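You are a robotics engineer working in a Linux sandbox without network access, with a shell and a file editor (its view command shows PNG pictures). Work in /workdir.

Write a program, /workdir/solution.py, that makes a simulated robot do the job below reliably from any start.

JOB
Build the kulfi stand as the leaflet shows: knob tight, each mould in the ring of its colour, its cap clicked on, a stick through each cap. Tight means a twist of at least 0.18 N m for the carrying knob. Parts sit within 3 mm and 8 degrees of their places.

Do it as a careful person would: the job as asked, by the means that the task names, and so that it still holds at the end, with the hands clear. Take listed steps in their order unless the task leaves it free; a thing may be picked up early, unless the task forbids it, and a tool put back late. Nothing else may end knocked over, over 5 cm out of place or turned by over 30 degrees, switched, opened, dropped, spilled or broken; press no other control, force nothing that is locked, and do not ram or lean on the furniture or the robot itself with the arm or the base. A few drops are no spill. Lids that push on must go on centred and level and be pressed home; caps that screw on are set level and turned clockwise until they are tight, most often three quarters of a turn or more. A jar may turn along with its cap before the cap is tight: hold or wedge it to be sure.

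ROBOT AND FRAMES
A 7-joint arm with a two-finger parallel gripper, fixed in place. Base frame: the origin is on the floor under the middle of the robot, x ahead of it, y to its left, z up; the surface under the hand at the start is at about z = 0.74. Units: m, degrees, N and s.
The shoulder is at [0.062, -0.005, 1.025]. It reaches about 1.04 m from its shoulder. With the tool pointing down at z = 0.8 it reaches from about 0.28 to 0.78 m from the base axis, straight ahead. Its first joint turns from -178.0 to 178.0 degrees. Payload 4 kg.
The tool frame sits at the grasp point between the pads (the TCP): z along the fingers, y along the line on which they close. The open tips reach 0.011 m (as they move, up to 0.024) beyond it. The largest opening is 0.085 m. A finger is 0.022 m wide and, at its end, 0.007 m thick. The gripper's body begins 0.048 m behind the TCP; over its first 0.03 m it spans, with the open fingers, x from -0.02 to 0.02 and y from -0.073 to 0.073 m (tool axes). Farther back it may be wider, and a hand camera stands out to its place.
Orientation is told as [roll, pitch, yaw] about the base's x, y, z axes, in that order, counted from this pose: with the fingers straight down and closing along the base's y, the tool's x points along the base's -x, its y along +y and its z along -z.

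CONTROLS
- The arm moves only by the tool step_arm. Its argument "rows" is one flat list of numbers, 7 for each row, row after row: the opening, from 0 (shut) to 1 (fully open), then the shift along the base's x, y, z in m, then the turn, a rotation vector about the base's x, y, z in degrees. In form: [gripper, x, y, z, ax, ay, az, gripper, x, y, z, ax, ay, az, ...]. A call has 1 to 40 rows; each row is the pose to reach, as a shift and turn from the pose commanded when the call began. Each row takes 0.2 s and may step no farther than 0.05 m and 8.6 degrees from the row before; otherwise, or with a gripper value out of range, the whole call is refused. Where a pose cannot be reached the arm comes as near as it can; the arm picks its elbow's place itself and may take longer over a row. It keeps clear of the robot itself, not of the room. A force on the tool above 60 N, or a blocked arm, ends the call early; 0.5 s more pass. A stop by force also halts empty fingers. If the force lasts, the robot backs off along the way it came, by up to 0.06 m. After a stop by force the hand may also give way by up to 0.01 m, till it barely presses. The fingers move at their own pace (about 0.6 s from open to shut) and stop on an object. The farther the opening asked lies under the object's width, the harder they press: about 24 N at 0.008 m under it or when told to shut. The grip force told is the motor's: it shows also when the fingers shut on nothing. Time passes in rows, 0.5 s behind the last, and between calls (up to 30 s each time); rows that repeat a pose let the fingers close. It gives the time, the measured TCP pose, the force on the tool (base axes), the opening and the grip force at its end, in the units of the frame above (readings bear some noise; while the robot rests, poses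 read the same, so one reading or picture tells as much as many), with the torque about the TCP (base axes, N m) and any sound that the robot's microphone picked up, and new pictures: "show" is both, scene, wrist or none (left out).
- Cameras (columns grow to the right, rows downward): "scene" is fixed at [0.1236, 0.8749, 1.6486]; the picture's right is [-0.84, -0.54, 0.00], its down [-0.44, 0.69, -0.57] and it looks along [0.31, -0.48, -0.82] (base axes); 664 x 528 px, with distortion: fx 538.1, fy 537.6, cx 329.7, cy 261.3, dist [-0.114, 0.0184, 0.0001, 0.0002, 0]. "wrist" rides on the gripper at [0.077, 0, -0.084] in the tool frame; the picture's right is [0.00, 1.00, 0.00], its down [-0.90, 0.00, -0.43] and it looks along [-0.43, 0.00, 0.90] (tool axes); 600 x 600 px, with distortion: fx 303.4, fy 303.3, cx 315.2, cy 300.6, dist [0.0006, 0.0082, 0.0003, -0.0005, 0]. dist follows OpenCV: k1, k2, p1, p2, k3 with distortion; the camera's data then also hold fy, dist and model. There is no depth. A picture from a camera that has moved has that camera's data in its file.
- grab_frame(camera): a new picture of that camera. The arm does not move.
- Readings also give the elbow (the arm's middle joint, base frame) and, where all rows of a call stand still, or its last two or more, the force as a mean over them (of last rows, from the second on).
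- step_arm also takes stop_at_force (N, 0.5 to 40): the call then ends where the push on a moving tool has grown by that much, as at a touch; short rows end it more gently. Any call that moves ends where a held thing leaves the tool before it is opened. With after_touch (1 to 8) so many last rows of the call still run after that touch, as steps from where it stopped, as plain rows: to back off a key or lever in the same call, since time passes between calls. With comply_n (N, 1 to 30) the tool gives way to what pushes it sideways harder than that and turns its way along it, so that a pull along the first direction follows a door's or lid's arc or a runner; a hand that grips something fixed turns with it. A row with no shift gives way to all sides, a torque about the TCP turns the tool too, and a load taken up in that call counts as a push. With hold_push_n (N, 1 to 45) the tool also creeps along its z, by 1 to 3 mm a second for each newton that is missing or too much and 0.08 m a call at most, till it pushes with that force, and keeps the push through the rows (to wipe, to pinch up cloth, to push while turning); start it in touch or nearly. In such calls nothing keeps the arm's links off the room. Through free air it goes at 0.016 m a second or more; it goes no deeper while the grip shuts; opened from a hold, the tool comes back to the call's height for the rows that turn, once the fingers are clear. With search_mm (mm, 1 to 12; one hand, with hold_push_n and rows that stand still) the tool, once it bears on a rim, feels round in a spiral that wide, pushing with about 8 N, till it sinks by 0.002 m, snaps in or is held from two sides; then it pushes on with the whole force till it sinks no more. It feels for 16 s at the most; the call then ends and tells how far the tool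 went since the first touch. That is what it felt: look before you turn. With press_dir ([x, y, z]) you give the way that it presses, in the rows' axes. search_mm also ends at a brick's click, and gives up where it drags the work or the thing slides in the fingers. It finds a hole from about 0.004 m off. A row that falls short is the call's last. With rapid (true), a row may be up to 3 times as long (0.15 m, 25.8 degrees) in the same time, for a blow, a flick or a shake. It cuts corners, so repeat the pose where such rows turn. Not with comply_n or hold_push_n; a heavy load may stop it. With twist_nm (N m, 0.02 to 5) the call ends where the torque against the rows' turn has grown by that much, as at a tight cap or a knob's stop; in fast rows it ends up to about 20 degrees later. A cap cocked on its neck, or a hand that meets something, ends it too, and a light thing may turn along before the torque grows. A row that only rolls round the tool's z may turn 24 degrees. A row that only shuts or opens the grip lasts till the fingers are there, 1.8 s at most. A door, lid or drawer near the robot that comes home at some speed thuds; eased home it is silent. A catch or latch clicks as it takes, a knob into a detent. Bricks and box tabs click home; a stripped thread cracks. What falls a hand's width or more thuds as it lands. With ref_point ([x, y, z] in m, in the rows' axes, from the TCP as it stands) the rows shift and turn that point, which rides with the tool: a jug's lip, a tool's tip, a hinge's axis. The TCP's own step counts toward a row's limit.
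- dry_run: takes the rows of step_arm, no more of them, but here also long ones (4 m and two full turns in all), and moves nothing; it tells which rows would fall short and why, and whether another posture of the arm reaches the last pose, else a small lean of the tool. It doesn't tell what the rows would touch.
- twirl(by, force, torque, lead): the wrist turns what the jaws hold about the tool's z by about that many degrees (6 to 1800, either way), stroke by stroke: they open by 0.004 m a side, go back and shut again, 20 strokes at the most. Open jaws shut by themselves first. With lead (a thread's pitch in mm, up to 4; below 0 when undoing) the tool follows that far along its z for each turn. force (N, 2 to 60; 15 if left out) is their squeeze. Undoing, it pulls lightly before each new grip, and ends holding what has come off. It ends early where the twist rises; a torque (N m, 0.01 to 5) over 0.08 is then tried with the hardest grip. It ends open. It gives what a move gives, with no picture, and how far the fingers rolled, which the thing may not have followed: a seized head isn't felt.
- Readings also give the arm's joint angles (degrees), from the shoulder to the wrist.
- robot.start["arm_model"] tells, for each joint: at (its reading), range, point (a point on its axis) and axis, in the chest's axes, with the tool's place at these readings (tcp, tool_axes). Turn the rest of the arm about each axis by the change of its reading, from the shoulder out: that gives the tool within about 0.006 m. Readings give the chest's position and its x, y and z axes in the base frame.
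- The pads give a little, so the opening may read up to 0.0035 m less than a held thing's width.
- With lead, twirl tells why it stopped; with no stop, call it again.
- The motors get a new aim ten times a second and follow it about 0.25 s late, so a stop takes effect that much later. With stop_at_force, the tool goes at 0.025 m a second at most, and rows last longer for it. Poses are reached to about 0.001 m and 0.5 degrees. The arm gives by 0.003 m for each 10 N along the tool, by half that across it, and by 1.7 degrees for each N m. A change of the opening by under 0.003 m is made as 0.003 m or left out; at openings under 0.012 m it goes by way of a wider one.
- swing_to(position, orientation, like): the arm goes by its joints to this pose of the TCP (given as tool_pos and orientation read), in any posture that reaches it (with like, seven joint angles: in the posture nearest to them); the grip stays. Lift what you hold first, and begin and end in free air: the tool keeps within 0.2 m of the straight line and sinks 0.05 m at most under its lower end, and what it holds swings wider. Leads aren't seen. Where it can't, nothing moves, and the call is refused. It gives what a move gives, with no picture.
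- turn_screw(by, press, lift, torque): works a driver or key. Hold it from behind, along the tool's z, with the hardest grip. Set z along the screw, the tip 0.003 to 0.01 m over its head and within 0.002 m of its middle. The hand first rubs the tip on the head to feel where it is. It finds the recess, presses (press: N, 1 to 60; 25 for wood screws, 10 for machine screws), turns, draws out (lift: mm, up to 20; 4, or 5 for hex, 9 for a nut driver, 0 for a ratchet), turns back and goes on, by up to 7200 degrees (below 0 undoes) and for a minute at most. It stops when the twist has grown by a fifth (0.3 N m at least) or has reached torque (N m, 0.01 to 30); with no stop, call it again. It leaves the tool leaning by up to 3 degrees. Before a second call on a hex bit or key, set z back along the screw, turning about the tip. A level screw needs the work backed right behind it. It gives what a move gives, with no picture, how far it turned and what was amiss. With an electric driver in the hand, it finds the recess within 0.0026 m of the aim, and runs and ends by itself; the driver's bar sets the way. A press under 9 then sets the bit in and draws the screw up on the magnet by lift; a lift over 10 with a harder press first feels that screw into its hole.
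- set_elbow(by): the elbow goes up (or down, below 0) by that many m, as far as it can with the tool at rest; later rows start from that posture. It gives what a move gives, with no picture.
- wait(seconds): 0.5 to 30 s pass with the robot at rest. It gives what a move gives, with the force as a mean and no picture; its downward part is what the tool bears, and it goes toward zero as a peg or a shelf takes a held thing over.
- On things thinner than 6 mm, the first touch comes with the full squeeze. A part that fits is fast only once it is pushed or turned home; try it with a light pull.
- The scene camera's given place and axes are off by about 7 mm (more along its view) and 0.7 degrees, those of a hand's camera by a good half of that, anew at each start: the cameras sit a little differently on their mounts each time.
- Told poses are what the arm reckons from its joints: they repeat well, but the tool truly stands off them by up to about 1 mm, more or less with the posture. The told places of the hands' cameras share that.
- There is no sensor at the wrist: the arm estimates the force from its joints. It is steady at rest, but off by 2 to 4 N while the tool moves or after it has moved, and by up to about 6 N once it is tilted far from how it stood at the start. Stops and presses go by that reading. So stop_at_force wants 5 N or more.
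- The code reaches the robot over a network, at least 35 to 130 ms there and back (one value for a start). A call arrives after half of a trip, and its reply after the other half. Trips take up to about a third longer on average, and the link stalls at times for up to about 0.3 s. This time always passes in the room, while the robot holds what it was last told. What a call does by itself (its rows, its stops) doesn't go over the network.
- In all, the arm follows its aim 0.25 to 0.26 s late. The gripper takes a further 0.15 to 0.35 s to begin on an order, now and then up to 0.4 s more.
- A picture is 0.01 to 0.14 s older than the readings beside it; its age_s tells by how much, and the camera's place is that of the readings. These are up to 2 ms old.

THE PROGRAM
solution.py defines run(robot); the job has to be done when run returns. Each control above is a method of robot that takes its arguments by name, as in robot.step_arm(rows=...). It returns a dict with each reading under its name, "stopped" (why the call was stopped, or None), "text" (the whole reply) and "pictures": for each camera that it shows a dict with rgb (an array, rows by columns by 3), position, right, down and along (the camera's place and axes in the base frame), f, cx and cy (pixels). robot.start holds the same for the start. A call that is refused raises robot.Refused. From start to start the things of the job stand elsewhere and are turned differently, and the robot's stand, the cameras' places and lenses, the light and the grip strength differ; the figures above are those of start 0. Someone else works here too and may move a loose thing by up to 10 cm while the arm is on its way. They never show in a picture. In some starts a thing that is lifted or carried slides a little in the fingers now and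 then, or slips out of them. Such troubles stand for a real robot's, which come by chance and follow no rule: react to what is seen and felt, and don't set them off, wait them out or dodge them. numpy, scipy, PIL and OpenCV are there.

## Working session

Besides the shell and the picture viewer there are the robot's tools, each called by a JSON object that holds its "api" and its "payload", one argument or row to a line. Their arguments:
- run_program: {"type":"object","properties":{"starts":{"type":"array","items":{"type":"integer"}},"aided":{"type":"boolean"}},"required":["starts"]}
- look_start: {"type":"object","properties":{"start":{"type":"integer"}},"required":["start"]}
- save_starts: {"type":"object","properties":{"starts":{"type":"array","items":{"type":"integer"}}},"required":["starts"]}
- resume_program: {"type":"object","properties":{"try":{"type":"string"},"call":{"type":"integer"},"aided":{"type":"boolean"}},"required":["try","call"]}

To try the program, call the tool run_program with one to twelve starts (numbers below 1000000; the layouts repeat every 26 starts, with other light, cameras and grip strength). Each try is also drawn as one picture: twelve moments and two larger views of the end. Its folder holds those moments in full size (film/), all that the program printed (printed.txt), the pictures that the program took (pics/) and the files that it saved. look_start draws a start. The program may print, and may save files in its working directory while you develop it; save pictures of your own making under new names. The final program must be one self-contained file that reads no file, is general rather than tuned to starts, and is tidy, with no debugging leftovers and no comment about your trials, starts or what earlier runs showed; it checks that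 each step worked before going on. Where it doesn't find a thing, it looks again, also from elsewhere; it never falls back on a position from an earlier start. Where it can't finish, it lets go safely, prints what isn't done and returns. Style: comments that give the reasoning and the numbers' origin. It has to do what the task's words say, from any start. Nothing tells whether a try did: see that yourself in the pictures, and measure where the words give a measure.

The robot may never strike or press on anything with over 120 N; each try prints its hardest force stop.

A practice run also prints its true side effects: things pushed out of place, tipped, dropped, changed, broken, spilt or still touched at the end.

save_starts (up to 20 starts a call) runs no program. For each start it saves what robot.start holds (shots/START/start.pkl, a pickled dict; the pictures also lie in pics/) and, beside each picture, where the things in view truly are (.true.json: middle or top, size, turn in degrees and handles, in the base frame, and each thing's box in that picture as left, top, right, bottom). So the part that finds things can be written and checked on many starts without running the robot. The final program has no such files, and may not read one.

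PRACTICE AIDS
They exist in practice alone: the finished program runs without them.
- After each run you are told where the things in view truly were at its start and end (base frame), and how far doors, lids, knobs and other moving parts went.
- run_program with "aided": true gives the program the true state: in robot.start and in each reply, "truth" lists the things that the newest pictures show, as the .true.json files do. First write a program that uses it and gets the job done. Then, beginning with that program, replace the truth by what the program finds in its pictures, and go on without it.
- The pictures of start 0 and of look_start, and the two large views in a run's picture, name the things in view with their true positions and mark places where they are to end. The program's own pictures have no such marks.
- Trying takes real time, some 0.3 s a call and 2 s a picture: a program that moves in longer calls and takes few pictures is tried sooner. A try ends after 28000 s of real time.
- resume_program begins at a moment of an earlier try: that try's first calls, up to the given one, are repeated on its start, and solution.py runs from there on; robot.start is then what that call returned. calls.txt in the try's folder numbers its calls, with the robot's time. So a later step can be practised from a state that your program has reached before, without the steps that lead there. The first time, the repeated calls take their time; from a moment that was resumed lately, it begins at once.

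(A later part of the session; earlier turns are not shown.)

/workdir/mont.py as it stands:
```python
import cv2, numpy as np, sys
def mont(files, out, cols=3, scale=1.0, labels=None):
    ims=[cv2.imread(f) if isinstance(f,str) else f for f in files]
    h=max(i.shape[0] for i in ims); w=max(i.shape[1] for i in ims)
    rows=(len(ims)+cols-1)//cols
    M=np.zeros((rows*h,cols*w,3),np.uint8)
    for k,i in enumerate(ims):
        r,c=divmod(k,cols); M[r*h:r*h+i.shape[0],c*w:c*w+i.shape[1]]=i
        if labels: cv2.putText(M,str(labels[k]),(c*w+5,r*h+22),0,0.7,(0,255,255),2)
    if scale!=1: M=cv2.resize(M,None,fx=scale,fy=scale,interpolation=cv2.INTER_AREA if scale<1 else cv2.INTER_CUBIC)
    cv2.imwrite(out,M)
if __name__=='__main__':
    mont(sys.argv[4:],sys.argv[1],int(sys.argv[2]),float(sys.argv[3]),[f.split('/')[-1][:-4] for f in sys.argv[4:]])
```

View /workdir/v/a.png

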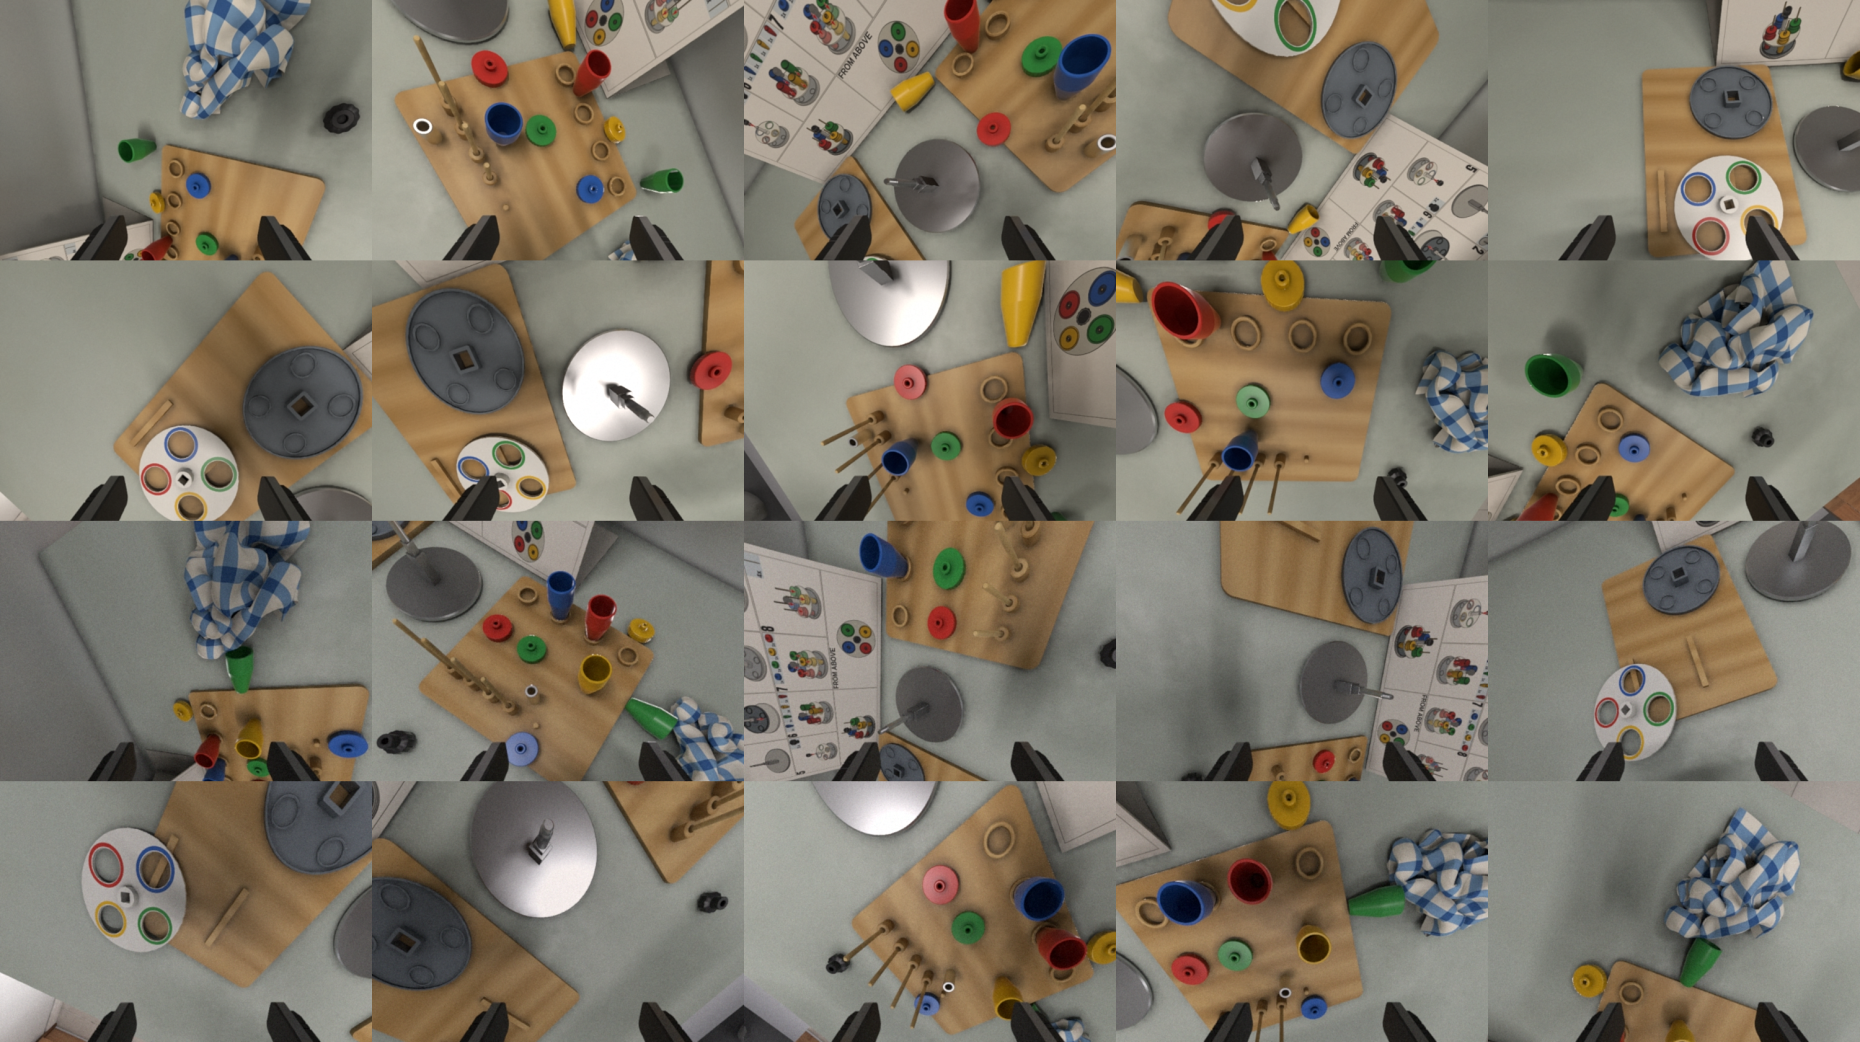

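```bash
cd /workdir && ls && wc -l src/*.py && cat src/10_base.py src/20_arm.py
```

```text
base0.py
collect.py
dev.py
mock.py
mont.py
pics
runs
shots
solution.py
src
start0
t1.py
t1b.py
t2.py
t3.py
t4.py
t5.py
t6.py
v
  112 src/10_base.py
  140 src/20_arm.py
   82 src/30_view.py
   65 src/35_calib.py
  119 src/40_shape.py
   14 src/42_parts.py
   56 src/44_hand.py
  147 src/50_fit.py
  735 total
import itertools
import re

import cv2
import numpy as np
from scipy import ndimage
from scipy.optimize import least_squares
from scipy.spatial import cKDTree
from scipy.spatial.transform import Rotation

MM = 0.001
X, Y, Z = np.eye(3)
TABLE_Z = 0.74  # told with the job; the parts' true heights are measured


class Setback(Exception):
    """A step did not work; the caller looks again and makes a new plan."""


# ---------------------------------------------------------------- geometry
# A pose is a 4x4 matrix. Angles are in degrees.

def unit(v):
    v = np.asarray(v, float)
    return v / np.maximum(np.linalg.norm(v, axis=-1, keepdims=True), 1e-12)


def norm(v):
    return np.linalg.norm(v, axis=-1)


def wrap(angle, period=360.0):
    return (angle + period / 2) % period - period / 2


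def heading(v):
    return np.degrees(np.arctan2(v[1], v[0]))


def towards(angle):
    return np.array([np.cos(np.radians(angle)), np.sin(np.radians(angle)), 0.0])


def angle_between(a, b):
    return np.degrees(np.arccos(np.clip(unit(a) @ unit(b), -1, 1)))


def cross(a, b):
    return np.array([a[1] * b[2] - a[2] * b[1], a[2] * b[0] - a[0] * b[2], a[0] * b[1] - a[1] * b[0]])


def signed_angle(a, b, axis):
    return np.degrees(np.arctan2(cross(a, b) @ axis, a @ b))


def turn(axis, angle):
    return cv2.Rodrigues(np.radians(angle) * np.asarray(axis, float))[0]


def rotvec(matrix):
    return Rotation.from_matrix(matrix[:3, :3]).as_rotvec(degrees=True)


def pose(position=(0, 0, 0), axes=None):
    result = np.eye(4)
    result[:3, 3] = position
    if axes is not None:
        result[:3, :3] = axes
    return result


def inverse(frame):
    return pose(-frame[:3, :3].T @ frame[:3, 3], frame[:3, :3].T)


def apply(frame, points):
    return np.asarray(points, float) @ frame[:3, :3].T + frame[:3, 3]


def shifted(frame, shift):
    return pose(frame[:3, 3] + shift, frame[:3, :3])


def turned_about(frame, point, rotation):
    return pose(point + rotation @ (frame[:3, 3] - point), rotation @ frame[:3, :3])


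def shortest_turn(a, b):
    """The smallest rotation that takes direction a to direction b."""
    axis = cross(a, b)
    if norm(axis) < 1e-9:
        axis = cross(a, X if abs(a[0]) < 0.9 else Y)
    return turn(unit(axis), angle_between(a, b))


def blend(a, b, share):
    between = rotvec(b[:3, :3] @ a[:3, :3].T)
    return pose(a[:3, 3] + share * (b[:3, 3] - a[:3, 3]), turn(between, share) @ a[:3, :3])


def gap(a, b):
    """Distance and angle between two poses."""
    cosine = (np.trace(a[:3, :3].T @ b[:3, :3]) - 1) / 2
    return norm(a[:3, 3] - b[:3, 3]), np.degrees(np.arccos(np.clip(cosine, -1, 1)))


def tool_axes(camera_side, lean=0.0):
    """Fingers down, closing on a level line, with the camera towards the heading camera_side.

    A positive lean swings the fingertips towards that side, which brings the camera on top.
    """
    return turn(Z, camera_side) @ turn(Y, -lean) @ np.diag([1.0, -1.0, -1.0])
# ---------------------------------------------------------------- the arm

class Kinematics:
    """The arm with its elbow straight up (third joint at zero), which is the posture it is kept in."""

    # Well inside the joints' ranges: beyond 130 degrees at the last joint the arm swings its elbow
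    # out, and near zero at the fourth and sixth it is stretched or its wrist flips.
    LOW = np.array([-170, -20, -1, 17, -125, 14, -140])
    HIGH = np.array([170, 115, 1, 138, 125, 112, 140])

    def __init__(self, start):
        model = start["arm_model"]
        points = np.array(model["point"])
        self.shoulder = np.array(start["chest position"]) + [*points[0, :2], points[1, 2]]
        self.upper = norm(points[3] - points[1])
        self.fore = norm(points[5] - points[3])
        self.hand = norm(points[5] - model["tcp"])

    def azimuth(self, point):
        return heading(np.asarray(point)[:2] - self.shoulder[:2])

    def radius(self, point):
        return norm(np.asarray(point)[:2] - self.shoulder[:2])

    def joints(self, tool):
        """Joint angles for a tool pose; an arm that is too short comes out stretched."""
        along = tool[:3, 2]
        wrist = tool[:3, 3] - self.hand * along - self.shoulder
        cosine = (wrist @ wrist - self.upper ** 2 - self.fore ** 2) / (2 * self.upper * self.fore)
        elbow = np.arccos(np.clip(cosine, -1, 1))
        lift = (np.arctan2(np.hypot(wrist[0], wrist[1]), wrist[2])
                - np.arctan2(self.fore * np.sin(elbow), self.upper + self.fore * np.cos(elbow)))
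        swing = heading(wrist)
        forearm = np.sin(lift + elbow) * towards(swing) + np.cos(lift + elbow) * Z
        hinge = unit(cross(forearm, along))
        return np.array([swing, np.degrees(lift), 0.0, np.degrees(elbow),
                         signed_angle(towards(swing + 90), hinge, -forearm), angle_between(forearm, along),
                         signed_angle(hinge, -tool[:3, 1], -along)])

    def margin(self, tool):
        """Degrees left to the nearest joint limit; below zero the pose is not to be used."""
        q = self.joints(tool)
        return np.delete(np.minimum(q - self.LOW, self.HIGH - q), 2).min()

    def polar(self, tool):
        """A pose as azimuth, radius, height, lean (a level rotation vector) and spin about the fingers."""
        azimuth = self.azimuth(tool[:3, 3])
        axes = turn(Z, -azimuth) @ tool[:3, :3]
        lean = shortest_turn(-Z, axes[:, 2])
        last_joint = self.joints(tool)[6]
        spin = last_joint + wrap(heading(lean.T @ axes[:, 0]) - last_joint)
        return np.array([azimuth, self.radius(tool[:3, 3]), tool[2, 3], *rotvec(lean), spin])

    def from_polar(self, values):
        azimuth, radius, height, *lean, spin = values
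        return pose([*(self.shoulder + radius * towards(azimuth))[:2], height],
                    turn(Z, azimuth) @ turn(lean, 1) @ tool_axes(spin))

    def drawn_in(self, tool):
        """The pose, moved level towards the shoulder as far as it takes to be in reach."""
        inwards = -towards(self.azimuth(tool[:3, 3] - self.hand * tool[:3, 2]))
        for _ in range(150):
            if self.joints(tool)[3] >= self.LOW[3]:
                break
            tool = shifted(tool, 3 * MM * inwards)
        return tool

    def arc(self, start, end):
        """Poses from start to end, round the shoulder, spinning the way that does not wind the wrist up."""
        a, b = self.polar(start), self.polar(end)
        count = int(np.ceil(max(gap(start, end)[0] / 0.025, np.abs(b - a).max() / 6.0, 1)))
        return [self.drawn_in(self.from_polar(a + (b - a) * i / count)) for i in range(1, count)] + [end]


class Arm:
    """Moves the tool through poses and keeps track of what was last commanded."""

    FULL_OPENING = 0.085

    def __init__(self, robot):
        self.robot = robot
        self.kin = Kinematics(robot.start)
        self.reply = robot.start
        self.aim = self.tool
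        self.opening = self.FULL_OPENING

    @property
    def tool(self):
        axes = Rotation.from_euler("xyz", self.reply["orientation"], degrees=True).as_matrix()
        return pose(self.reply["tool_pos"], axes @ np.diag([-1.0, 1.0, -1.0]))

    @property
    def width(self):
        return self.reply["width"]

    @property
    def force(self):
        return np.array(self.reply["force"])

    def call(self, control, **arguments):
        """Runs a control that leaves the tool at a pose of its own choosing."""
        self.reply = getattr(self.robot, control)(**arguments)
        self.aim = self.tool
        return self.reply

    def follow(self, poses, **options):
        """One row for each pose. Returns whether all of them were run."""
        for first in range(0, len(poses), 40):
            chunk, origin = poses[first:first + 40], self.aim
            rows = [[min(self.opening / self.FULL_OPENING, 1.0), *(p[:3, 3] - origin[:3, 3]),
                     *rotvec(p[:3, :3] @ origin[:3, :3].T)] for p in chunk]
            self.call("step_arm", rows=np.ravel(rows).tolist(), **options)
            if self.reply["stopped"] or "out of reach" in self.reply["text"]:
                return False
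            if "hold_push_n" not in options:
                self.aim = chunk[-1]
        return True

    def through(self, waypoints, step=0.03, **options):
        """Straight lines through the waypoints, at most step and 7 degrees a row (0.2 s)."""
        poses, last = [], self.aim
        for waypoint in waypoints:
            distance, angle = gap(last, waypoint)
            count = max(1, int(np.ceil(max(distance / step, angle / 7.0))))
            poses += [blend(last, waypoint, (i + 1) / count) for i in range(count)]
            last = waypoint
        return self.follow(poses, **options)

    def line(self, target, step=0.03, **options):
        return self.through([target], step, **options)

    def grip(self, opening):
        self.opening = max(opening, 0.0)
        self.follow([self.aim] * 2)

    def swing(self, target):
        """Goes to a pose by the joints, ending with the elbow up."""
        axes = target[:3, :3] @ np.diag([-1.0, 1.0, -1.0])
        self.call("swing_to", position=target[:3, 3].tolist(), like=self.kin.joints(target).tolist(),
                  orientation=Rotation.from_matrix(axes).as_euler("xyz", degrees=True).tolist())
```

```bash
cd /workdir && cat src/30_view.py src/35_calib.py src/40_shape.py src/42_parts.py
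```

```text
# ---------------------------------------------------------------- pictures

class Mount:
    """Where the wrist camera sits on the tool: as told, and the correction that calibration finds."""

    def __init__(self):
        self.samples = []
        self.told = np.eye(4)
        self.correction = np.eye(4)

    def note(self, tool, camera):
        # The tool's angles are told to 0.1 degrees only, so the told mount is averaged.
        self.samples.append(inverse(tool) @ camera)
        mean = np.mean(self.samples, axis=0)
        self.told = pose(mean[:3, 3], Rotation.from_matrix(mean[:3, :3]).as_matrix())

    @property
    def true(self):
        return self.told @ self.correction


class View:
    """One picture with the place of its camera."""

    def __init__(self, picture, mount=None, width=None):
        self.rgb = np.ascontiguousarray(picture["rgb"])
        axes = np.array([picture["right"], picture["down"], picture["along"]]).T
        self.told = pose(picture["position"], Rotation.from_matrix(axes).as_matrix())
        self.focal = np.array([picture["f"], picture.get("fy", picture["f"])])
        self.centre = np.array([picture["cx"], picture["cy"]])
        self.dist = np.array(picture.get("dist", np.zeros(5)), float)
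        self.mount, self.width = mount, width
        self.maps = {}

    @property
    def camera(self):
        return self.told if self.mount is None else self.told @ self.mount.correction

    @property
    def eye(self):
        return self.camera[:3, 3]

    @property
    def tool(self):
        return self.told @ inverse(self.mount.told)

    def pixels(self, local):
        """Pixels of points in the camera's frame; NaN behind it and where the lens model folds over."""
        depth = np.where(local[..., 2] > 5 * MM, local[..., 2], np.nan)
        x, y = local[..., 0] / depth, local[..., 1] / depth
        r2 = x * x + y * y
        k1, k2, p1, p2, k3 = self.dist
        radial = np.where(r2 < 2.5, 1 + r2 * (k1 + r2 * (k2 + r2 * k3)), np.nan)
        return np.stack([x * radial + 2 * p1 * x * y + p2 * (r2 + 2 * x * x),
                         y * radial + 2 * p2 * x * y + p1 * (r2 + 2 * y * y)], -1) * self.focal + self.centre

    def project(self, points):
        return self.pixels(apply(inverse(self.camera), points))

    def local_rays(self, pixels):
        matrix = np.array([[self.focal[0], 0, self.centre[0]], [0, self.focal[1], self.centre[1]], [0, 0, 1]])
        flat = cv2.undistortPoints(np.asarray(pixels, float).reshape(-1, 1, 2), matrix, self.dist)[:, 0]
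        return unit(np.c_[flat, np.ones(len(flat))])

    def rays(self, pixels):
        return self.local_rays(pixels) @ self.camera[:3, :3].T


def sample(image, pixels, outside=0.0):
    """The image's values at an array of pixels of any shape, between the pixels' centres."""
    flat = np.nan_to_num(pixels.reshape(-1, 2), nan=-9.0).astype(np.float32)
    count = len(flat)
    flat = np.vstack([flat, np.zeros((512 - count % 512, 2), np.float32)])  # remap wants a short-sided grid
    values = cv2.remap(image, flat.reshape(-1, 512, 2), None, cv2.INTER_LINEAR, borderValue=[outside] * 4)
    return values.reshape(len(flat), *image.shape[2:])[:count].reshape(pixels.shape[:-1] + image.shape[2:])


def level_grid(centre, half, step, z):
    """Points of a level square."""
    steps = np.arange(-half, half + step / 2, step)
    x, y = np.meshgrid(centre[0] + steps, centre[1] + steps, indexing="ij")
    return np.stack([x, y, np.full_like(x, z)], -1)
# ---------------------------------------------------------------- calibration by feature points

def nearest_to_rays(eyes, rays):
    """The point closest to a bundle of rays."""
    across = np.eye(3) - rays[:, :, None] * rays[:, None, :]
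    return np.linalg.solve(across.sum(0) + 1e-9 * np.eye(3), np.einsum("nij,nj->i", across, eyes))


def feature_points(view):
    grey = cv2.cvtColor(view.rgb, cv2.COLOR_RGB2GRAY)
    grey = cv2.convertScaleAbs(grey, alpha=120 / max(np.median(grey[:330]), 20))
    usable = np.zeros_like(grey)
    usable[:330] = usable[:500, 235:400] = 255
    sift = cv2.SIFT_create(nfeatures=1500, contrastThreshold=0.02, enable_precise_upscale=True)
    keys, descriptors = sift.detectAndCompute(grey, usable)
    if len(keys) < 3:
        return np.zeros((0, 3)), None
    return view.local_rays([key.pt for key in keys]), descriptors


def feature_tracks(views):
    """Lists of (view's index, ray in the camera's frame), one list for each point seen three times or more."""
    found = [feature_points(view) for view in views]
    groups = {}
    for i, j in itertools.combinations(range(len(views)), 2):
        if found[i][1] is None or found[j][1] is None:
            continue
        rays_i, rays_j = (found[k][0] @ views[k].camera[:3, :3].T for k in (i, j))
        normals = unit(np.cross(views[j].eye - views[i].eye, rays_i))
        # Only rays that nearly meet may match; the mount's error allows for 3 degrees.
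        allowed = (np.abs(normals @ rays_j.T) < 0.05).astype(np.uint8)
        for pair in cv2.BFMatcher().knnMatch(found[i][1], found[j][1], 2, mask=allowed):
            if len(pair) == 2 and pair[0].distance < min(0.7 * pair[1].distance, 250):
                a, b = (i, pair[0].queryIdx), (j, pair[0].trainIdx)
                group = groups.get(a, frozenset([a])) | groups.get(b, frozenset([b]))
                if len({index for index, _ in group}) == len(group):
                    groups.update(dict.fromkeys(group, group))
    return [[(i, found[i][0][k]) for i, k in sorted(group)] for group in sorted(set(groups.values()), key=sorted)
            if len(group) >= 3]


class Bundle:
    """Feature tracks as arrays, triangulated anew for each trial correction of the mount."""

    def __init__(self, views):
        tracks = feature_tracks(views)
        self.track = np.array([n for n, track in enumerate(tracks) for _ in track])
        self.view = np.array([i for track in tracks for i, _ in track])
        self.local = np.array([ray for track in tracks for _, ray in track])
        self.told = np.array([view.told for view in views])

    def solve(self, correction):
        """The points, and for each sighting its miss in radians."""
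        cameras = (self.told @ correction)[self.view]
        eyes, rays = cameras[:, :3, 3], np.einsum("nij,nj->ni", cameras[:, :3, :3], self.local)
        across = np.eye(3) - rays[:, :, None] * rays[:, None, :]
        first = np.flatnonzero(np.diff(self.track, prepend=-1))
        points = np.linalg.solve(np.add.reduceat(across, first) + 1e-9 * np.eye(3),
                                 np.add.reduceat(across @ eyes[:, :, None], first))[..., 0]
        return points, np.cross(rays, unit(points[self.track] - eyes))


def small_pose(values):
    """A pose from a shift in mm and a rotation vector in degrees."""
    return pose(np.asarray(values[:3]) * MM, turn(values[3:], 1))
# ---------------------------------------------------------------- shapes

def loop(size, height, square, at=(0, 0)):
    """Points round a circle or a square, with the outward direction at each."""
    if square:
        out = np.repeat([X, Y, -X, -Y], 7, axis=0)
        points = size * (out + np.cross(Z, out) * np.tile(np.linspace(-0.75, 0.75, 7), 4)[:, None])
    else:
        count = int(np.clip(size / (0.5 * MM), 20, 100))
        out = np.array([towards(angle) for angle in np.linspace(0, 360, count, endpoint=False)])
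        points = size * out
    return points + [*at, height], out


class Solid:
    """A convex piece round the z axis, round or square. Its profile is (half width, height) in mm, upwards."""

    def __init__(self, *profile, square=False):
        self.profile = np.array(profile) * MM
        self.square = square
        steps = unit(np.diff(self.profile, axis=0))
        self.slopes = np.vstack([[0, -1], np.c_[steps[:, 1], -steps[:, 0]], [0, 1]])  # the faces' normals
        sides = [towards(angle) for angle in np.arange(0, 360, 90 if square else 15)]
        planes = [[*(slope[0] * side + slope[1] * Z), slope @ corner]
                  for slope, corner in zip(self.slopes[1:-1], self.profile) for side in sides]
        self.planes = np.array(planes + [[0, 0, -1, -self.profile[0, 1]], [0, 0, 1, self.profile[-1, 1]]])

    def creases(self):
        """Rows of point, tangent and the normals of the two faces that meet there."""
        rows = []
        for (size, height), below, above in zip(self.profile, self.slopes, self.slopes[1:]):
            points, out = loop(size, height, self.square)
            rows += zip(points, np.cross(Z, out), below[0] * out + below[1] * Z, above[0] * out + above[1] * Z)
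        if self.square:
            size, (low, high) = self.profile[:, 0].max(), self.profile[[0, -1], 1]
            for a, b in ((X, Y), (Y, -X), (-X, -Y), (-Y, X)):
                rows += [(size * (a + b) + z * Z, Z, a, b) for z in np.arange(low + 2 * MM, high - MM, 2 * MM)]
        return rows

    def flanks(self, eye):
        """Where the sight from eye grazes the round sides: arrays of point, tangent and normal."""
        found = []
        for low, high, slope in zip(self.profile, self.profile[1:], self.slopes[1:]):
            count = min(int(norm(high - low) / (2 * MM)), 25)
            cosine = (slope @ low - slope[1] * eye[2]) / (slope[0] * np.hypot(eye[0], eye[1]) + 1e-12)
            if self.square or count == 0 or abs(cosine) >= 1:
                continue
            line = low + (high - low) * (np.arange(count)[:, None] + 0.5) / count
            for side in (-1, 1):
                plane = np.array([towards(heading(eye) + side * np.degrees(np.arccos(cosine))), Z])
                rows = np.empty((count, 3, 3))
                rows[:, 0], rows[:, 1], rows[:, 2] = line @ plane, unit(high - low) @ plane, slope @ plane
                found.append(rows)
        return found

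    def crossing(self, eye, points, grow=0.0):
        """Where each ray from eye (0) through a point (1) enters the piece; infinity where it misses."""
        speed = (points - eye) @ self.planes[:, :3].T
        times = (self.planes[:, 3] + grow - self.planes[:, :3] @ eye) / np.where(speed == 0, 1e-12, speed)
        enter = np.where(speed < 0, times, 0).max(1)
        return np.where(enter < np.where(speed >= 0, times, np.inf).min(1), enter, np.inf)

    def distance(self, points):
        """From the surface, below zero inside. Off a corner it is too small, which is the safe side."""
        wide = np.abs(points[..., :2]).max(-1) if self.square else np.hypot(points[..., 0], points[..., 1])
        corners = np.vstack([self.profile[:1], self.profile])
        return (np.stack([wide, points[..., 2]], -1) @ self.slopes.T - (self.slopes * corners).sum(1)).max(-1)

    def surface(self, spacing=4 * MM):
        outline = np.vstack([[0, self.profile[0, 1]], self.profile, [0, self.profile[-1, 1]]])
        points = []
        for a, b in zip(outline, outline[1:]):
            for size, height in np.linspace(a, b, int(norm(b - a) / spacing) + 1, endpoint=False):
                angles = np.linspace(0, 2 * np.pi, 8 * int(0.8 * size / spacing + 1), endpoint=False)
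                out = np.c_[np.cos(angles), np.sin(angles)]
                if self.square:
                    out /= np.abs(out).max(1, keepdims=True)
                points.append(np.c_[size * out, np.full(len(out), height)])
        return np.vstack(points)


def mark(size, height, facing=1, square=False, at=(0, 0)):
    """A hole's lip or a printed line on a face that looks up (1) or down (-1), in mm, as rows like creases."""
    points, out = loop(size * MM, height * MM, square, np.array(at) * MM)
    return [(point, cross(Z, way), facing * Z, facing * Z) for point, way in zip(points, out)]


class Shape:
    """A part's form. Its origin is the middle of its underside, and z is up in the finished stand."""

    def __init__(self, solids, marks=()):
        self.solids = solids
        self.creases = np.array([row for solid in solids for row in solid.creases()] + sum(marks, []))
        bend = (self.creases[:, 2] * self.creases[:, 3]).sum(1)
        self.plain = (bend < 0.5) | (bend > 1 - 1e-9)  # sharp corners and marks show without being outline
        self.height = max(solid.profile[-1, 1] for solid in solids)
        self.radius = max(solid.profile[:, 0].max() for solid in solids)
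        self.middle = self.height / 2 * Z
        self.bound = np.hypot(self.radius, self.height / 2)
        self.surface = np.vstack([solid.surface() for solid in solids])

    def distance(self, points):
        return np.min([solid.distance(points) for solid in self.solids], axis=0)

    def crossing(self, eye, points, grow=0.0):
        return np.min([solid.crossing(eye, points, grow) for solid in self.solids], axis=0)

    def edges(self, eye):
        """The edges seen from eye: points, directions across them (outwards at an outline), and which are outline."""
        point, tangent, first, second = self.creases.transpose(1, 0, 2)
        front = ((eye - point) * first).sum(1) > 0, ((eye - point) * second).sum(1) > 0
        shown = (front[0] != front[1]) | (front[0] & self.plain)
        rows = np.concatenate([np.stack([point, tangent, first + second], 1)[shown]]
                              + [flank for solid in self.solids for flank in solid.flanks(eye)])
        rows = rows[self.crossing(eye, rows[:, 0], -0.4 * MM) > 1]
        points = rows[:, 0]
        across = unit(np.cross(rows[:, 1], points - eye))
        across *= np.where((across * rows[:, 2]).sum(1) < 0, -1, 1)[:, None]
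        return points, across, np.isinf(self.crossing(eye, points + 1.0 * MM * across))
# The parts' sizes in mm were measured by fitting these models to close pictures from several sides.
RING_OFFSET = 36.0  # the rings' middles lie this far along both sides of the square post
RING_PLACES = [(RING_OFFSET * x, RING_OFFSET * y) for x, y in ((1, 1), (1, -1), (-1, -1), (-1, 1))]
STAND = Shape([Solid((79, 0), (79.8, 1), (79.8, 7), (79, 8)), Solid((8.95, 8), (8.95, 58), square=True),
               Solid((6, 58), (6, 75), square=True), Solid((4.95, 75), (4.95, 118.5)), Solid((4, 118.5), (4, 132.5))])
DISH = Shape([Solid((73.1, 0), (73.1, 5)), Solid((13.7, 3), (13.7, 18), square=True)],
             [mark(9.65, 18, square=True)] + [mark(14.1, 5, at=at) for at in RING_PLACES])
PLATE = Shape([Solid((79.8, 0), (79.8, 5)), Solid((12.8, 5), (12.8, 18.8))],
              [mark(6.5, 18.8, square=True)] + [mark(size, 5, at=at) for at in RING_PLACES for size in (22.5, 26.85)])
SPACER = Shape([Solid((8.2, 0), (8.8, 0.6), (8.8, 42.4), (8.2, 43))], [mark(5.7, 43), mark(5.7, 0, -1)])
KNOB = Shape([Solid((9.5, 0), (9.5, 14)), Solid((15, 14), (16.5, 15.5), (16.5, 30.5), (15, 32))], [mark(4.6, 0, -1)])
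MOULD = Shape([Solid((10.8, 0), (20.5, 44), (20.5, 71), (19.7, 72))], [mark(17.8, 72)])
CAP = Shape([Solid((23.3, 0), (23.8, 1), (23.8, 11), (22.8, 12)), Solid((7.1, 12), (7.1, 19.2))], [mark(3.15, 19)])
STICK = Shape([Solid((2, 0), (2.8, 1), (2.8, 124), (2, 125))])
```

```bash
cd /workdir && cat src/44_hand.py src/50_fit.py collect.py dev.py
```

```text
# ---------------------------------------------------------------- the hand

def link_end(width):
    """A finger swings on a 57.5 mm link; this is the link's run along the tool's y and z."""
    out = width / 2 - 5.65 * MM
    return np.array([out, np.sqrt((57.5 * MM) ** 2 - out ** 2)])


def fingertip(width):
    """How far the tips reach beyond the TCP: 11 mm when open, 24 mm when nearly shut."""
    return link_end(width)[1] - 33 * MM


class Hand:
    """The gripper at one opening, with camera and wrist, as boxes with rounded edges in the tool's frame."""

    def __init__(self, width):
        self.boxes = []
        half, tip = width / 2 / MM, fingertip(width) / MM
        pivot = np.array([13.2, -77.5])
        knuckle = pivot + link_end(width) / MM
        swing = heading(link_end(width)) - heading(link_end(0.0853))
        crank = [30.6, -83.5] + 31.7 * towards(swing - 6.8)[:2]
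        for a, b, half_x, half_y in (((half + 3.6, tip - 37.5), (half + 3.6, tip), 11, 3.6),  # pad
                                     ((half + 9, tip - 38), (half + 5.5, tip - 5), 8, 4.5),  # its back
                                     ((half + 9, tip - 36), (half + 30, tip - 52), 13.5, 8),  # finger joint
                                     (pivot, knuckle + 6 * unit(knuckle - pivot), 19.5, 6.5),  # inner link
                                     (crank + [0, -6], (half + 25.5, tip - 51), 13.5, 7)):  # outer link
            for side in (1, -1):
                self.add_bar([0, side * a[0], a[1]], [0, side * b[0], b[1]], half_x, half_y)
        self.fingers = len(self.boxes)
        self.add_bar([0, 0, -64], [0, 0, -90], 31, 40, rounding=5)  # palm
        self.add_bar([0, 0, -66], [0, 0, -180], 38, 43, rounding=25)  # gripper's body
        self.add_bar([0, 0, -120], [0, 0, -360], 47, 47, rounding=45)  # wrist
        self.add_bar([77, 0, -83], [91, 0, -112], 18, 18, rounding=4)  # camera, with room for its mount's error
        self.add_bar([30, 0, -122], [85, 0, -100], 9, 12)  # its bracket
        self.add_bar([30, 0, -157], [82, 0, -157], 24, 50, rounding=12)  # housing above the camera
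        self.add_bar([-30, 0, -127], [-63, 0, -127], 22, 20)  # plug opposite

    def add_bar(self, a, b, half_x, half_y, rounding=0):
        a, b = np.array(a) * MM, np.array(b) * MM
        along = unit(b - a)
        x = X if a[0] == b[0] else cross(Y, along)
        frame = pose((a + b) / 2, np.array([x, cross(along, x), along]).T)
        self.boxes.append((frame, np.array([half_x * MM, half_y * MM, norm(b - a) / 2]), rounding * MM))

    def corners(self):
        signs = np.array(list(itertools.product((-1, 1), repeat=3)))
        return np.array([apply(frame, signs * (half - 0.3 * rounding)) for frame, half, rounding in self.boxes])

    def distances(self, points):
        """For each box, its distance from the nearest of the points; below zero if one is inside."""
        frames, halves, roundings = (np.array(column) for column in zip(*self.boxes))
        local = (points[None] - frames[:, None, :3, 3]) @ frames[:, :3, :3]
        over = np.abs(local) - (halves - roundings[:, None])[:, None]
        return (norm(np.maximum(over, 0)) + np.minimum(over.max(2), 0)).min(1) - roundings
# ---------------------------------------------------------------- fitting shapes to pictures

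class Part:
    def __init__(self, name, shape, paint=None, frame=None):
        self.name, self.shape, self.paint, self.pose = name, shape, paint, frame

    @property
    def middle(self):
        return apply(self.pose, self.shape.middle)

    @property
    def tilt(self):
        return angle_between(self.pose[:3, 2], Z)

    def at(self, frame):
        return Part(self.name, self.shape, self.paint, frame)


def cached(make):
    """Keeps a map that is made from a view with that view."""
    def lookup(view, *arguments):
        key = (make.__name__, *arguments)
        if key not in view.maps:
            view.maps[key] = make(view, *arguments)
        return view.maps[key]
    return lookup


@cached
def smooth(view):
    return cv2.GaussianBlur(view.rgb.astype(np.float32), (0, 0), 0.6)


@cached
def open_sight(view):
    """1 where the picture is not covered by the hand."""
    free = np.zeros(view.rgb.shape[:2], np.uint8)
    free[1:-1, 1:-1] = 1
    if view.mount is not None:
        free[500:] = 0  # the palm
        hand = Hand(view.width)
        for corners in hand.corners()[:hand.fingers]:
            local = apply(inverse(view.mount.true), corners)
            pixels = local[:, :2] / np.maximum(local[:, 2:], 5 * MM) * view.focal + view.centre
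            cv2.fillConvexPoly(free, cv2.convexHull(pixels.astype(np.int32)), 0)
    return cv2.erode(free, np.ones((7, 7), np.uint8))


def in_sight(view, points, blockers=()):
    """Which points the view shows, past the hand and past the given parts."""
    seen = sample(open_sight(view), view.project(points)) > 0
    eye, middle = view.eye, points.mean(0)
    spread = norm(points - middle).max()
    for other in blockers:
        share = np.clip((other.middle - eye) @ (middle - eye) / norm(middle - eye) ** 2, 0, 1)
        if seen.any() and norm(eye + share * (middle - eye) - other.middle) < spread + other.shape.bound:
            back = inverse(other.pose)
            seen &= other.shape.crossing(apply(back, eye), apply(back, points), 0.5 * MM) > 0.985
    return seen


class Match:
    """A part's edges in one view, each paired with the picture's best edge within reach pixels across it."""

    def __init__(self, part, view, reach, blockers=(), by_paint=False):
        self.view = view
        local, across, outline = part.shape.edges(apply(inverse(part.pose), view.eye))
        self.expected = len(local)
        seen = in_sight(view, apply(part.pose, local), blockers)
        if by_paint:
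            seen &= outline
        local, across, self.outline = local[seen], across[seen], outline[seen]
        self.local, self.pixels = local, view.project(apply(part.pose, local))
        along = np.cross(across, local - apply(inverse(part.pose), view.eye))
        tangents = unit(view.project(apply(part.pose, local + 1e-4 * unit(along))) - self.pixels)
        self.normals = tangents[:, ::-1] * [1, -1]
        outwards = view.project(apply(part.pose, local + 1e-4 * across)) - self.pixels
        self.normals *= np.sign((outwards * self.normals).sum(1))[:, None]

        steps = np.arange(-reach - 1, reach + 1.1, 0.5)
        spots = (self.pixels[:, None, None] + steps[None, :, None, None] * self.normals[:, None, None]
                 + np.array([-1.2, 0, 1.2])[None, None, :, None] * tangents[:, None, None])
        if by_paint:
            profile = 100 * sample(paint_map(view, part.paint), spots).mean(2)
            slope = np.maximum(profile[:, :-2] - profile[:, 2:], 0)
        else:
            profile = sample(smooth(view), spots).mean(2)
            slope = norm(profile[:, 2:] - profile[:, :-2])
        before, peak, after = slope[:, :-2], slope[:, 1:-1], slope[:, 2:]
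        merit = np.sqrt(peak) * np.exp(-(steps[2:-2] / reach) ** 2) * (peak >= before) * (peak > after)
        best = np.arange(len(local)), merit.argmax(1)
        bend = np.minimum(before - 2 * peak + after, -1e-6)
        self.offsets = steps[2:-2][best[1]] + np.clip(0.25 * (before - after) / bend, -0.5, 0.5)[best]
        # Grain makes slopes of about 3 grey levels a pixel; from 10 on an edge counts fully.
        self.weights = np.clip((peak[best] - 3) / 7, 0, 1) * (merit[best] > 0)

    def misses(self, frame):
        """In pixels, were the part at that pose."""
        moved = self.view.project(apply(frame, self.local)) - self.pixels
        return np.nan_to_num((moved * self.normals).sum(1) - self.offsets)

    def trust(self, frame, reach):
        """Weights for the misses: edges are good to 0.3 px, but a view counts as 25 separate edges at most."""
        weights = self.weights / (1 + (self.misses(frame) / (0.35 * reach)) ** 2) ** 2
        return np.sqrt(weights / max(1, weights.sum() / 25)) / 0.3

    def support(self):
        return self.weights * np.exp(-0.5 * (self.offsets / 0.8) ** 2)


def gauss_newton(misses, weights, values, rounds=3):
    """Reweighted least squares on values that are scaled to be about 1 off at most. Also gives their covariance."""
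    for _ in range(rounds):
        here, scale = misses(values), weights(values)
        slopes = np.array([misses(values + 1e-3 * step) - here for step in np.eye(len(values))]) * scale / 1e-3
        covariance = np.linalg.inv(slopes @ slopes.T + np.eye(len(values)))
        values = values - covariance @ (slopes @ (here * scale) + values)
    return values, covariance


class Fit:
    """Moves a part until its edges lie on those of the views.

    spread: how far off it may be, in mm along and degrees about the axes (the base's, if none are given).
    The first of the reaches goes by the part's colour alone, if coarse is set and it has one.
    """

    def __init__(self, part, views, spread, reaches=(4, 2, 1.5), blockers=(), axes=None, pivot=None, coarse=0):
        anchor = pose(part.middle if pivot is None else pivot, axes)
        rest = inverse(anchor) @ part.pose
        spread, values = np.array(spread, float), np.zeros(6)

        def moved(x):
            return anchor @ small_pose(x * spread) @ rest

        for stage, reach in enumerate(reaches):
            matches = [Match(part, view, reach, blockers, stage < coarse) for view in views]
            values, covariance = gauss_newton(
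                lambda x: np.concatenate([m.misses(moved(x)) for m in matches]),
                lambda x: np.concatenate([m.trust(moved(x), reach) for m in matches]), values, 2)
            part = part.at(moved(values))
        self.part, self.pose, self.change = part, part.pose, values * spread
        self.error = np.sqrt(np.diag(covariance)) * spread
        self.matches = [Match(part, view, 2, blockers) for view in views]
        support = np.concatenate([m.support() for m in self.matches])
        self.seen = sum(len(m.local) / max(m.expected, 1) for m in self.matches)  # in whole views
        self.support = support.sum() / (len(support) + 3)
import pickle
def work_area(view,kin):
    grid=level_grid(kin.shoulder,1.1,5*MM,TABLE_Z+0.01)
    hsv=cv2.cvtColor(sample(view.rgb,view.project(grid)),cv2.COLOR_RGB2HSV)
    wood=(hsv[...,0]>10)&(hsv[...,0]<26)&(hsv[...,1]>80)&(hsv[...,2]>40)
    wood=ndimage.binary_opening(ndimage.binary_closing(wood,iterations=2),iterations=5)
    (cx,cy),(a,b),ang=cv2.minAreaRect(grid[wood][:,:2].astype(np.float32))
    away=ang+(90 if a>b else 0); c=np.array([cx,cy,TABLE_Z])
    away=kin.azimuth(c)+wrap(away-kin.azimuth(c),180)
    return pose(c,turn(Z,away))
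def run(robot):
    np.set_printoptions(precision=4,suppress=True,linewidth=200)
    arm=Arm(robot); K=arm.kin; mount=Mount(); shots=[]
    mount.note(arm.tool,View(robot.start['pictures']['wrist']).told)
    area=work_area(View(robot.start['pictures']['scene']),K)
    def viewpose(eye,target,roll):
        d=unit(np.array(target)-eye)
        R=tool_axes(K.azimuth(eye)+roll); R=shortest_turn(R@unit([-0.17,0,1]),d)@R
        return pose(eye-R@mount.true[:3,3],R)
    def reach(eye,target,roll):
        eye=np.array(eye)
        for dr,k in sorted(itertools.product(np.arange(-0.25,0.16,0.01),(1,.8,.6,.3,0)),key=lambda x:abs(x[0])+0.1*(1-x[1])):
            T=viewpose(eye+dr*towards(K.azimuth(eye)),target,roll*k)
            if K.margin(T)>2 and abs(K.joints(T)[4])<80: return T
    def shot(tag):
        t0=arm.tool; arm.follow([arm.aim],show='wrist'); P=dict(arm.reply['pictures']['wrist']); P['t0']=t0
        if len(shots)<4:
            t1=arm.tool; arm.follow([arm.aim]*3); P['t2']=arm.tool; arm.reply=dict(arm.reply); P['t1']=t1
        P.update(tag=tag,tool=arm.tool,aim=arm.aim,width=arm.width,q=arm.reply['joint angles'],F=arm.reply['force']); shots.append(P)
    first=True
    plan=[((-0.12,v,0.30),(0.05,t,0),r) for v,t,r in ((-0.46,-0.42,-60),(-0.26,-0.22,60),(-0.06,-0.04,-70),(0.14,0.12,75),(0.33,0.3,-60))]
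    plan+=[((0.08,v,0.29),(0.01,t,0),r) for v,t,r in ((0.33,0.33,0),(0.1,0.1,-60),(-0.1,-0.12,60),(-0.28,-0.29,0),(-0.46,-0.44,-40))]
    for e,t,r in plan:
        T=reach(apply(area,e),apply(area,t),r)
        if first: arm.swing(shifted(T,0.04*Z)); first=False
        arm.through(K.arc(arm.aim,T)); shot('survey')
    truth=robot.start['truth']
    if DETAIL:
      for name,dist,dz in (('kulfi stand',0.16,0.03),('drip dish',0.16,0),('holder plate',0.16,0),('carrying knob',0.2,0),('spacer tube',0.22,0),('yellow mould cap',0.2,0),('green mould',0.18,0)):
        c=np.array([t for t in truth if t['name']==name][0]['centre'])+dz*Z
        for az,el,roll in ((0,0,0),(140,45,-120),(220,45,120),(180,30,0)):
            e=c+dist*(np.cos(np.radians(el))*Z+np.sin(np.radians(el))*towards(K.azimuth(c)+az))
            lo=0.85 if name in('drip dish','holder plate') else 0.905
            for k in range(30):
                T=reach(e,c,roll)
                if T is None or T[2,3]>lo: break
                e=c+(e-c)*1.04
            if T is None: continue
            if name=='drip dish' and el==0 or name=='carrying knob' and el==0:
                up=pose([*(K.shoulder+0.6*towards(K.azimuth(arm.aim[:3,3])))[:2],0.95],tool_axes(K.azimuth(arm.aim[:3,3])))
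                arm.through(K.arc(arm.aim,up))
                up=pose([*(K.shoulder+0.6*towards(K.azimuth(c)))[:2],0.95],tool_axes(K.azimuth(c)))
                arm.through(K.arc(arm.aim,up))
            arm.through(K.arc(arm.aim,T)); shot(name)
    T=pose([*apply(area,(-0.27,0,0))[:2],0.95],tool_axes(K.azimuth(area[:3,3])))
    arm.through(K.arc(arm.aim,T))
    for w in (0.085,):
        arm.grip(w); shot('fingers')
    pickle.dump(dict(shots=shots,truth=truth,area=area,start={k:v for k,v in robot.start.items()}),open('data.pkl','wb'))
import glob,pickle,time,sys
for _f in sorted(glob.glob('/workdir/src/*.py')): exec(compile(open(_f).read(),_f,'exec'))
from mont import mont
np.set_printoptions(precision=3,suppress=True,linewidth=200)
def load(run):
    d=pickle.load(open(f'/workdir/runs/{run}/data.pkl','rb')); m=Mount(); V=[]
    for s in d['shots']:
        v=View(s,m,s['width']); m.note(s['tool'],v.told); v.tag=s['tag']; v.s=s; V.append(v)
    return d,m,V
```

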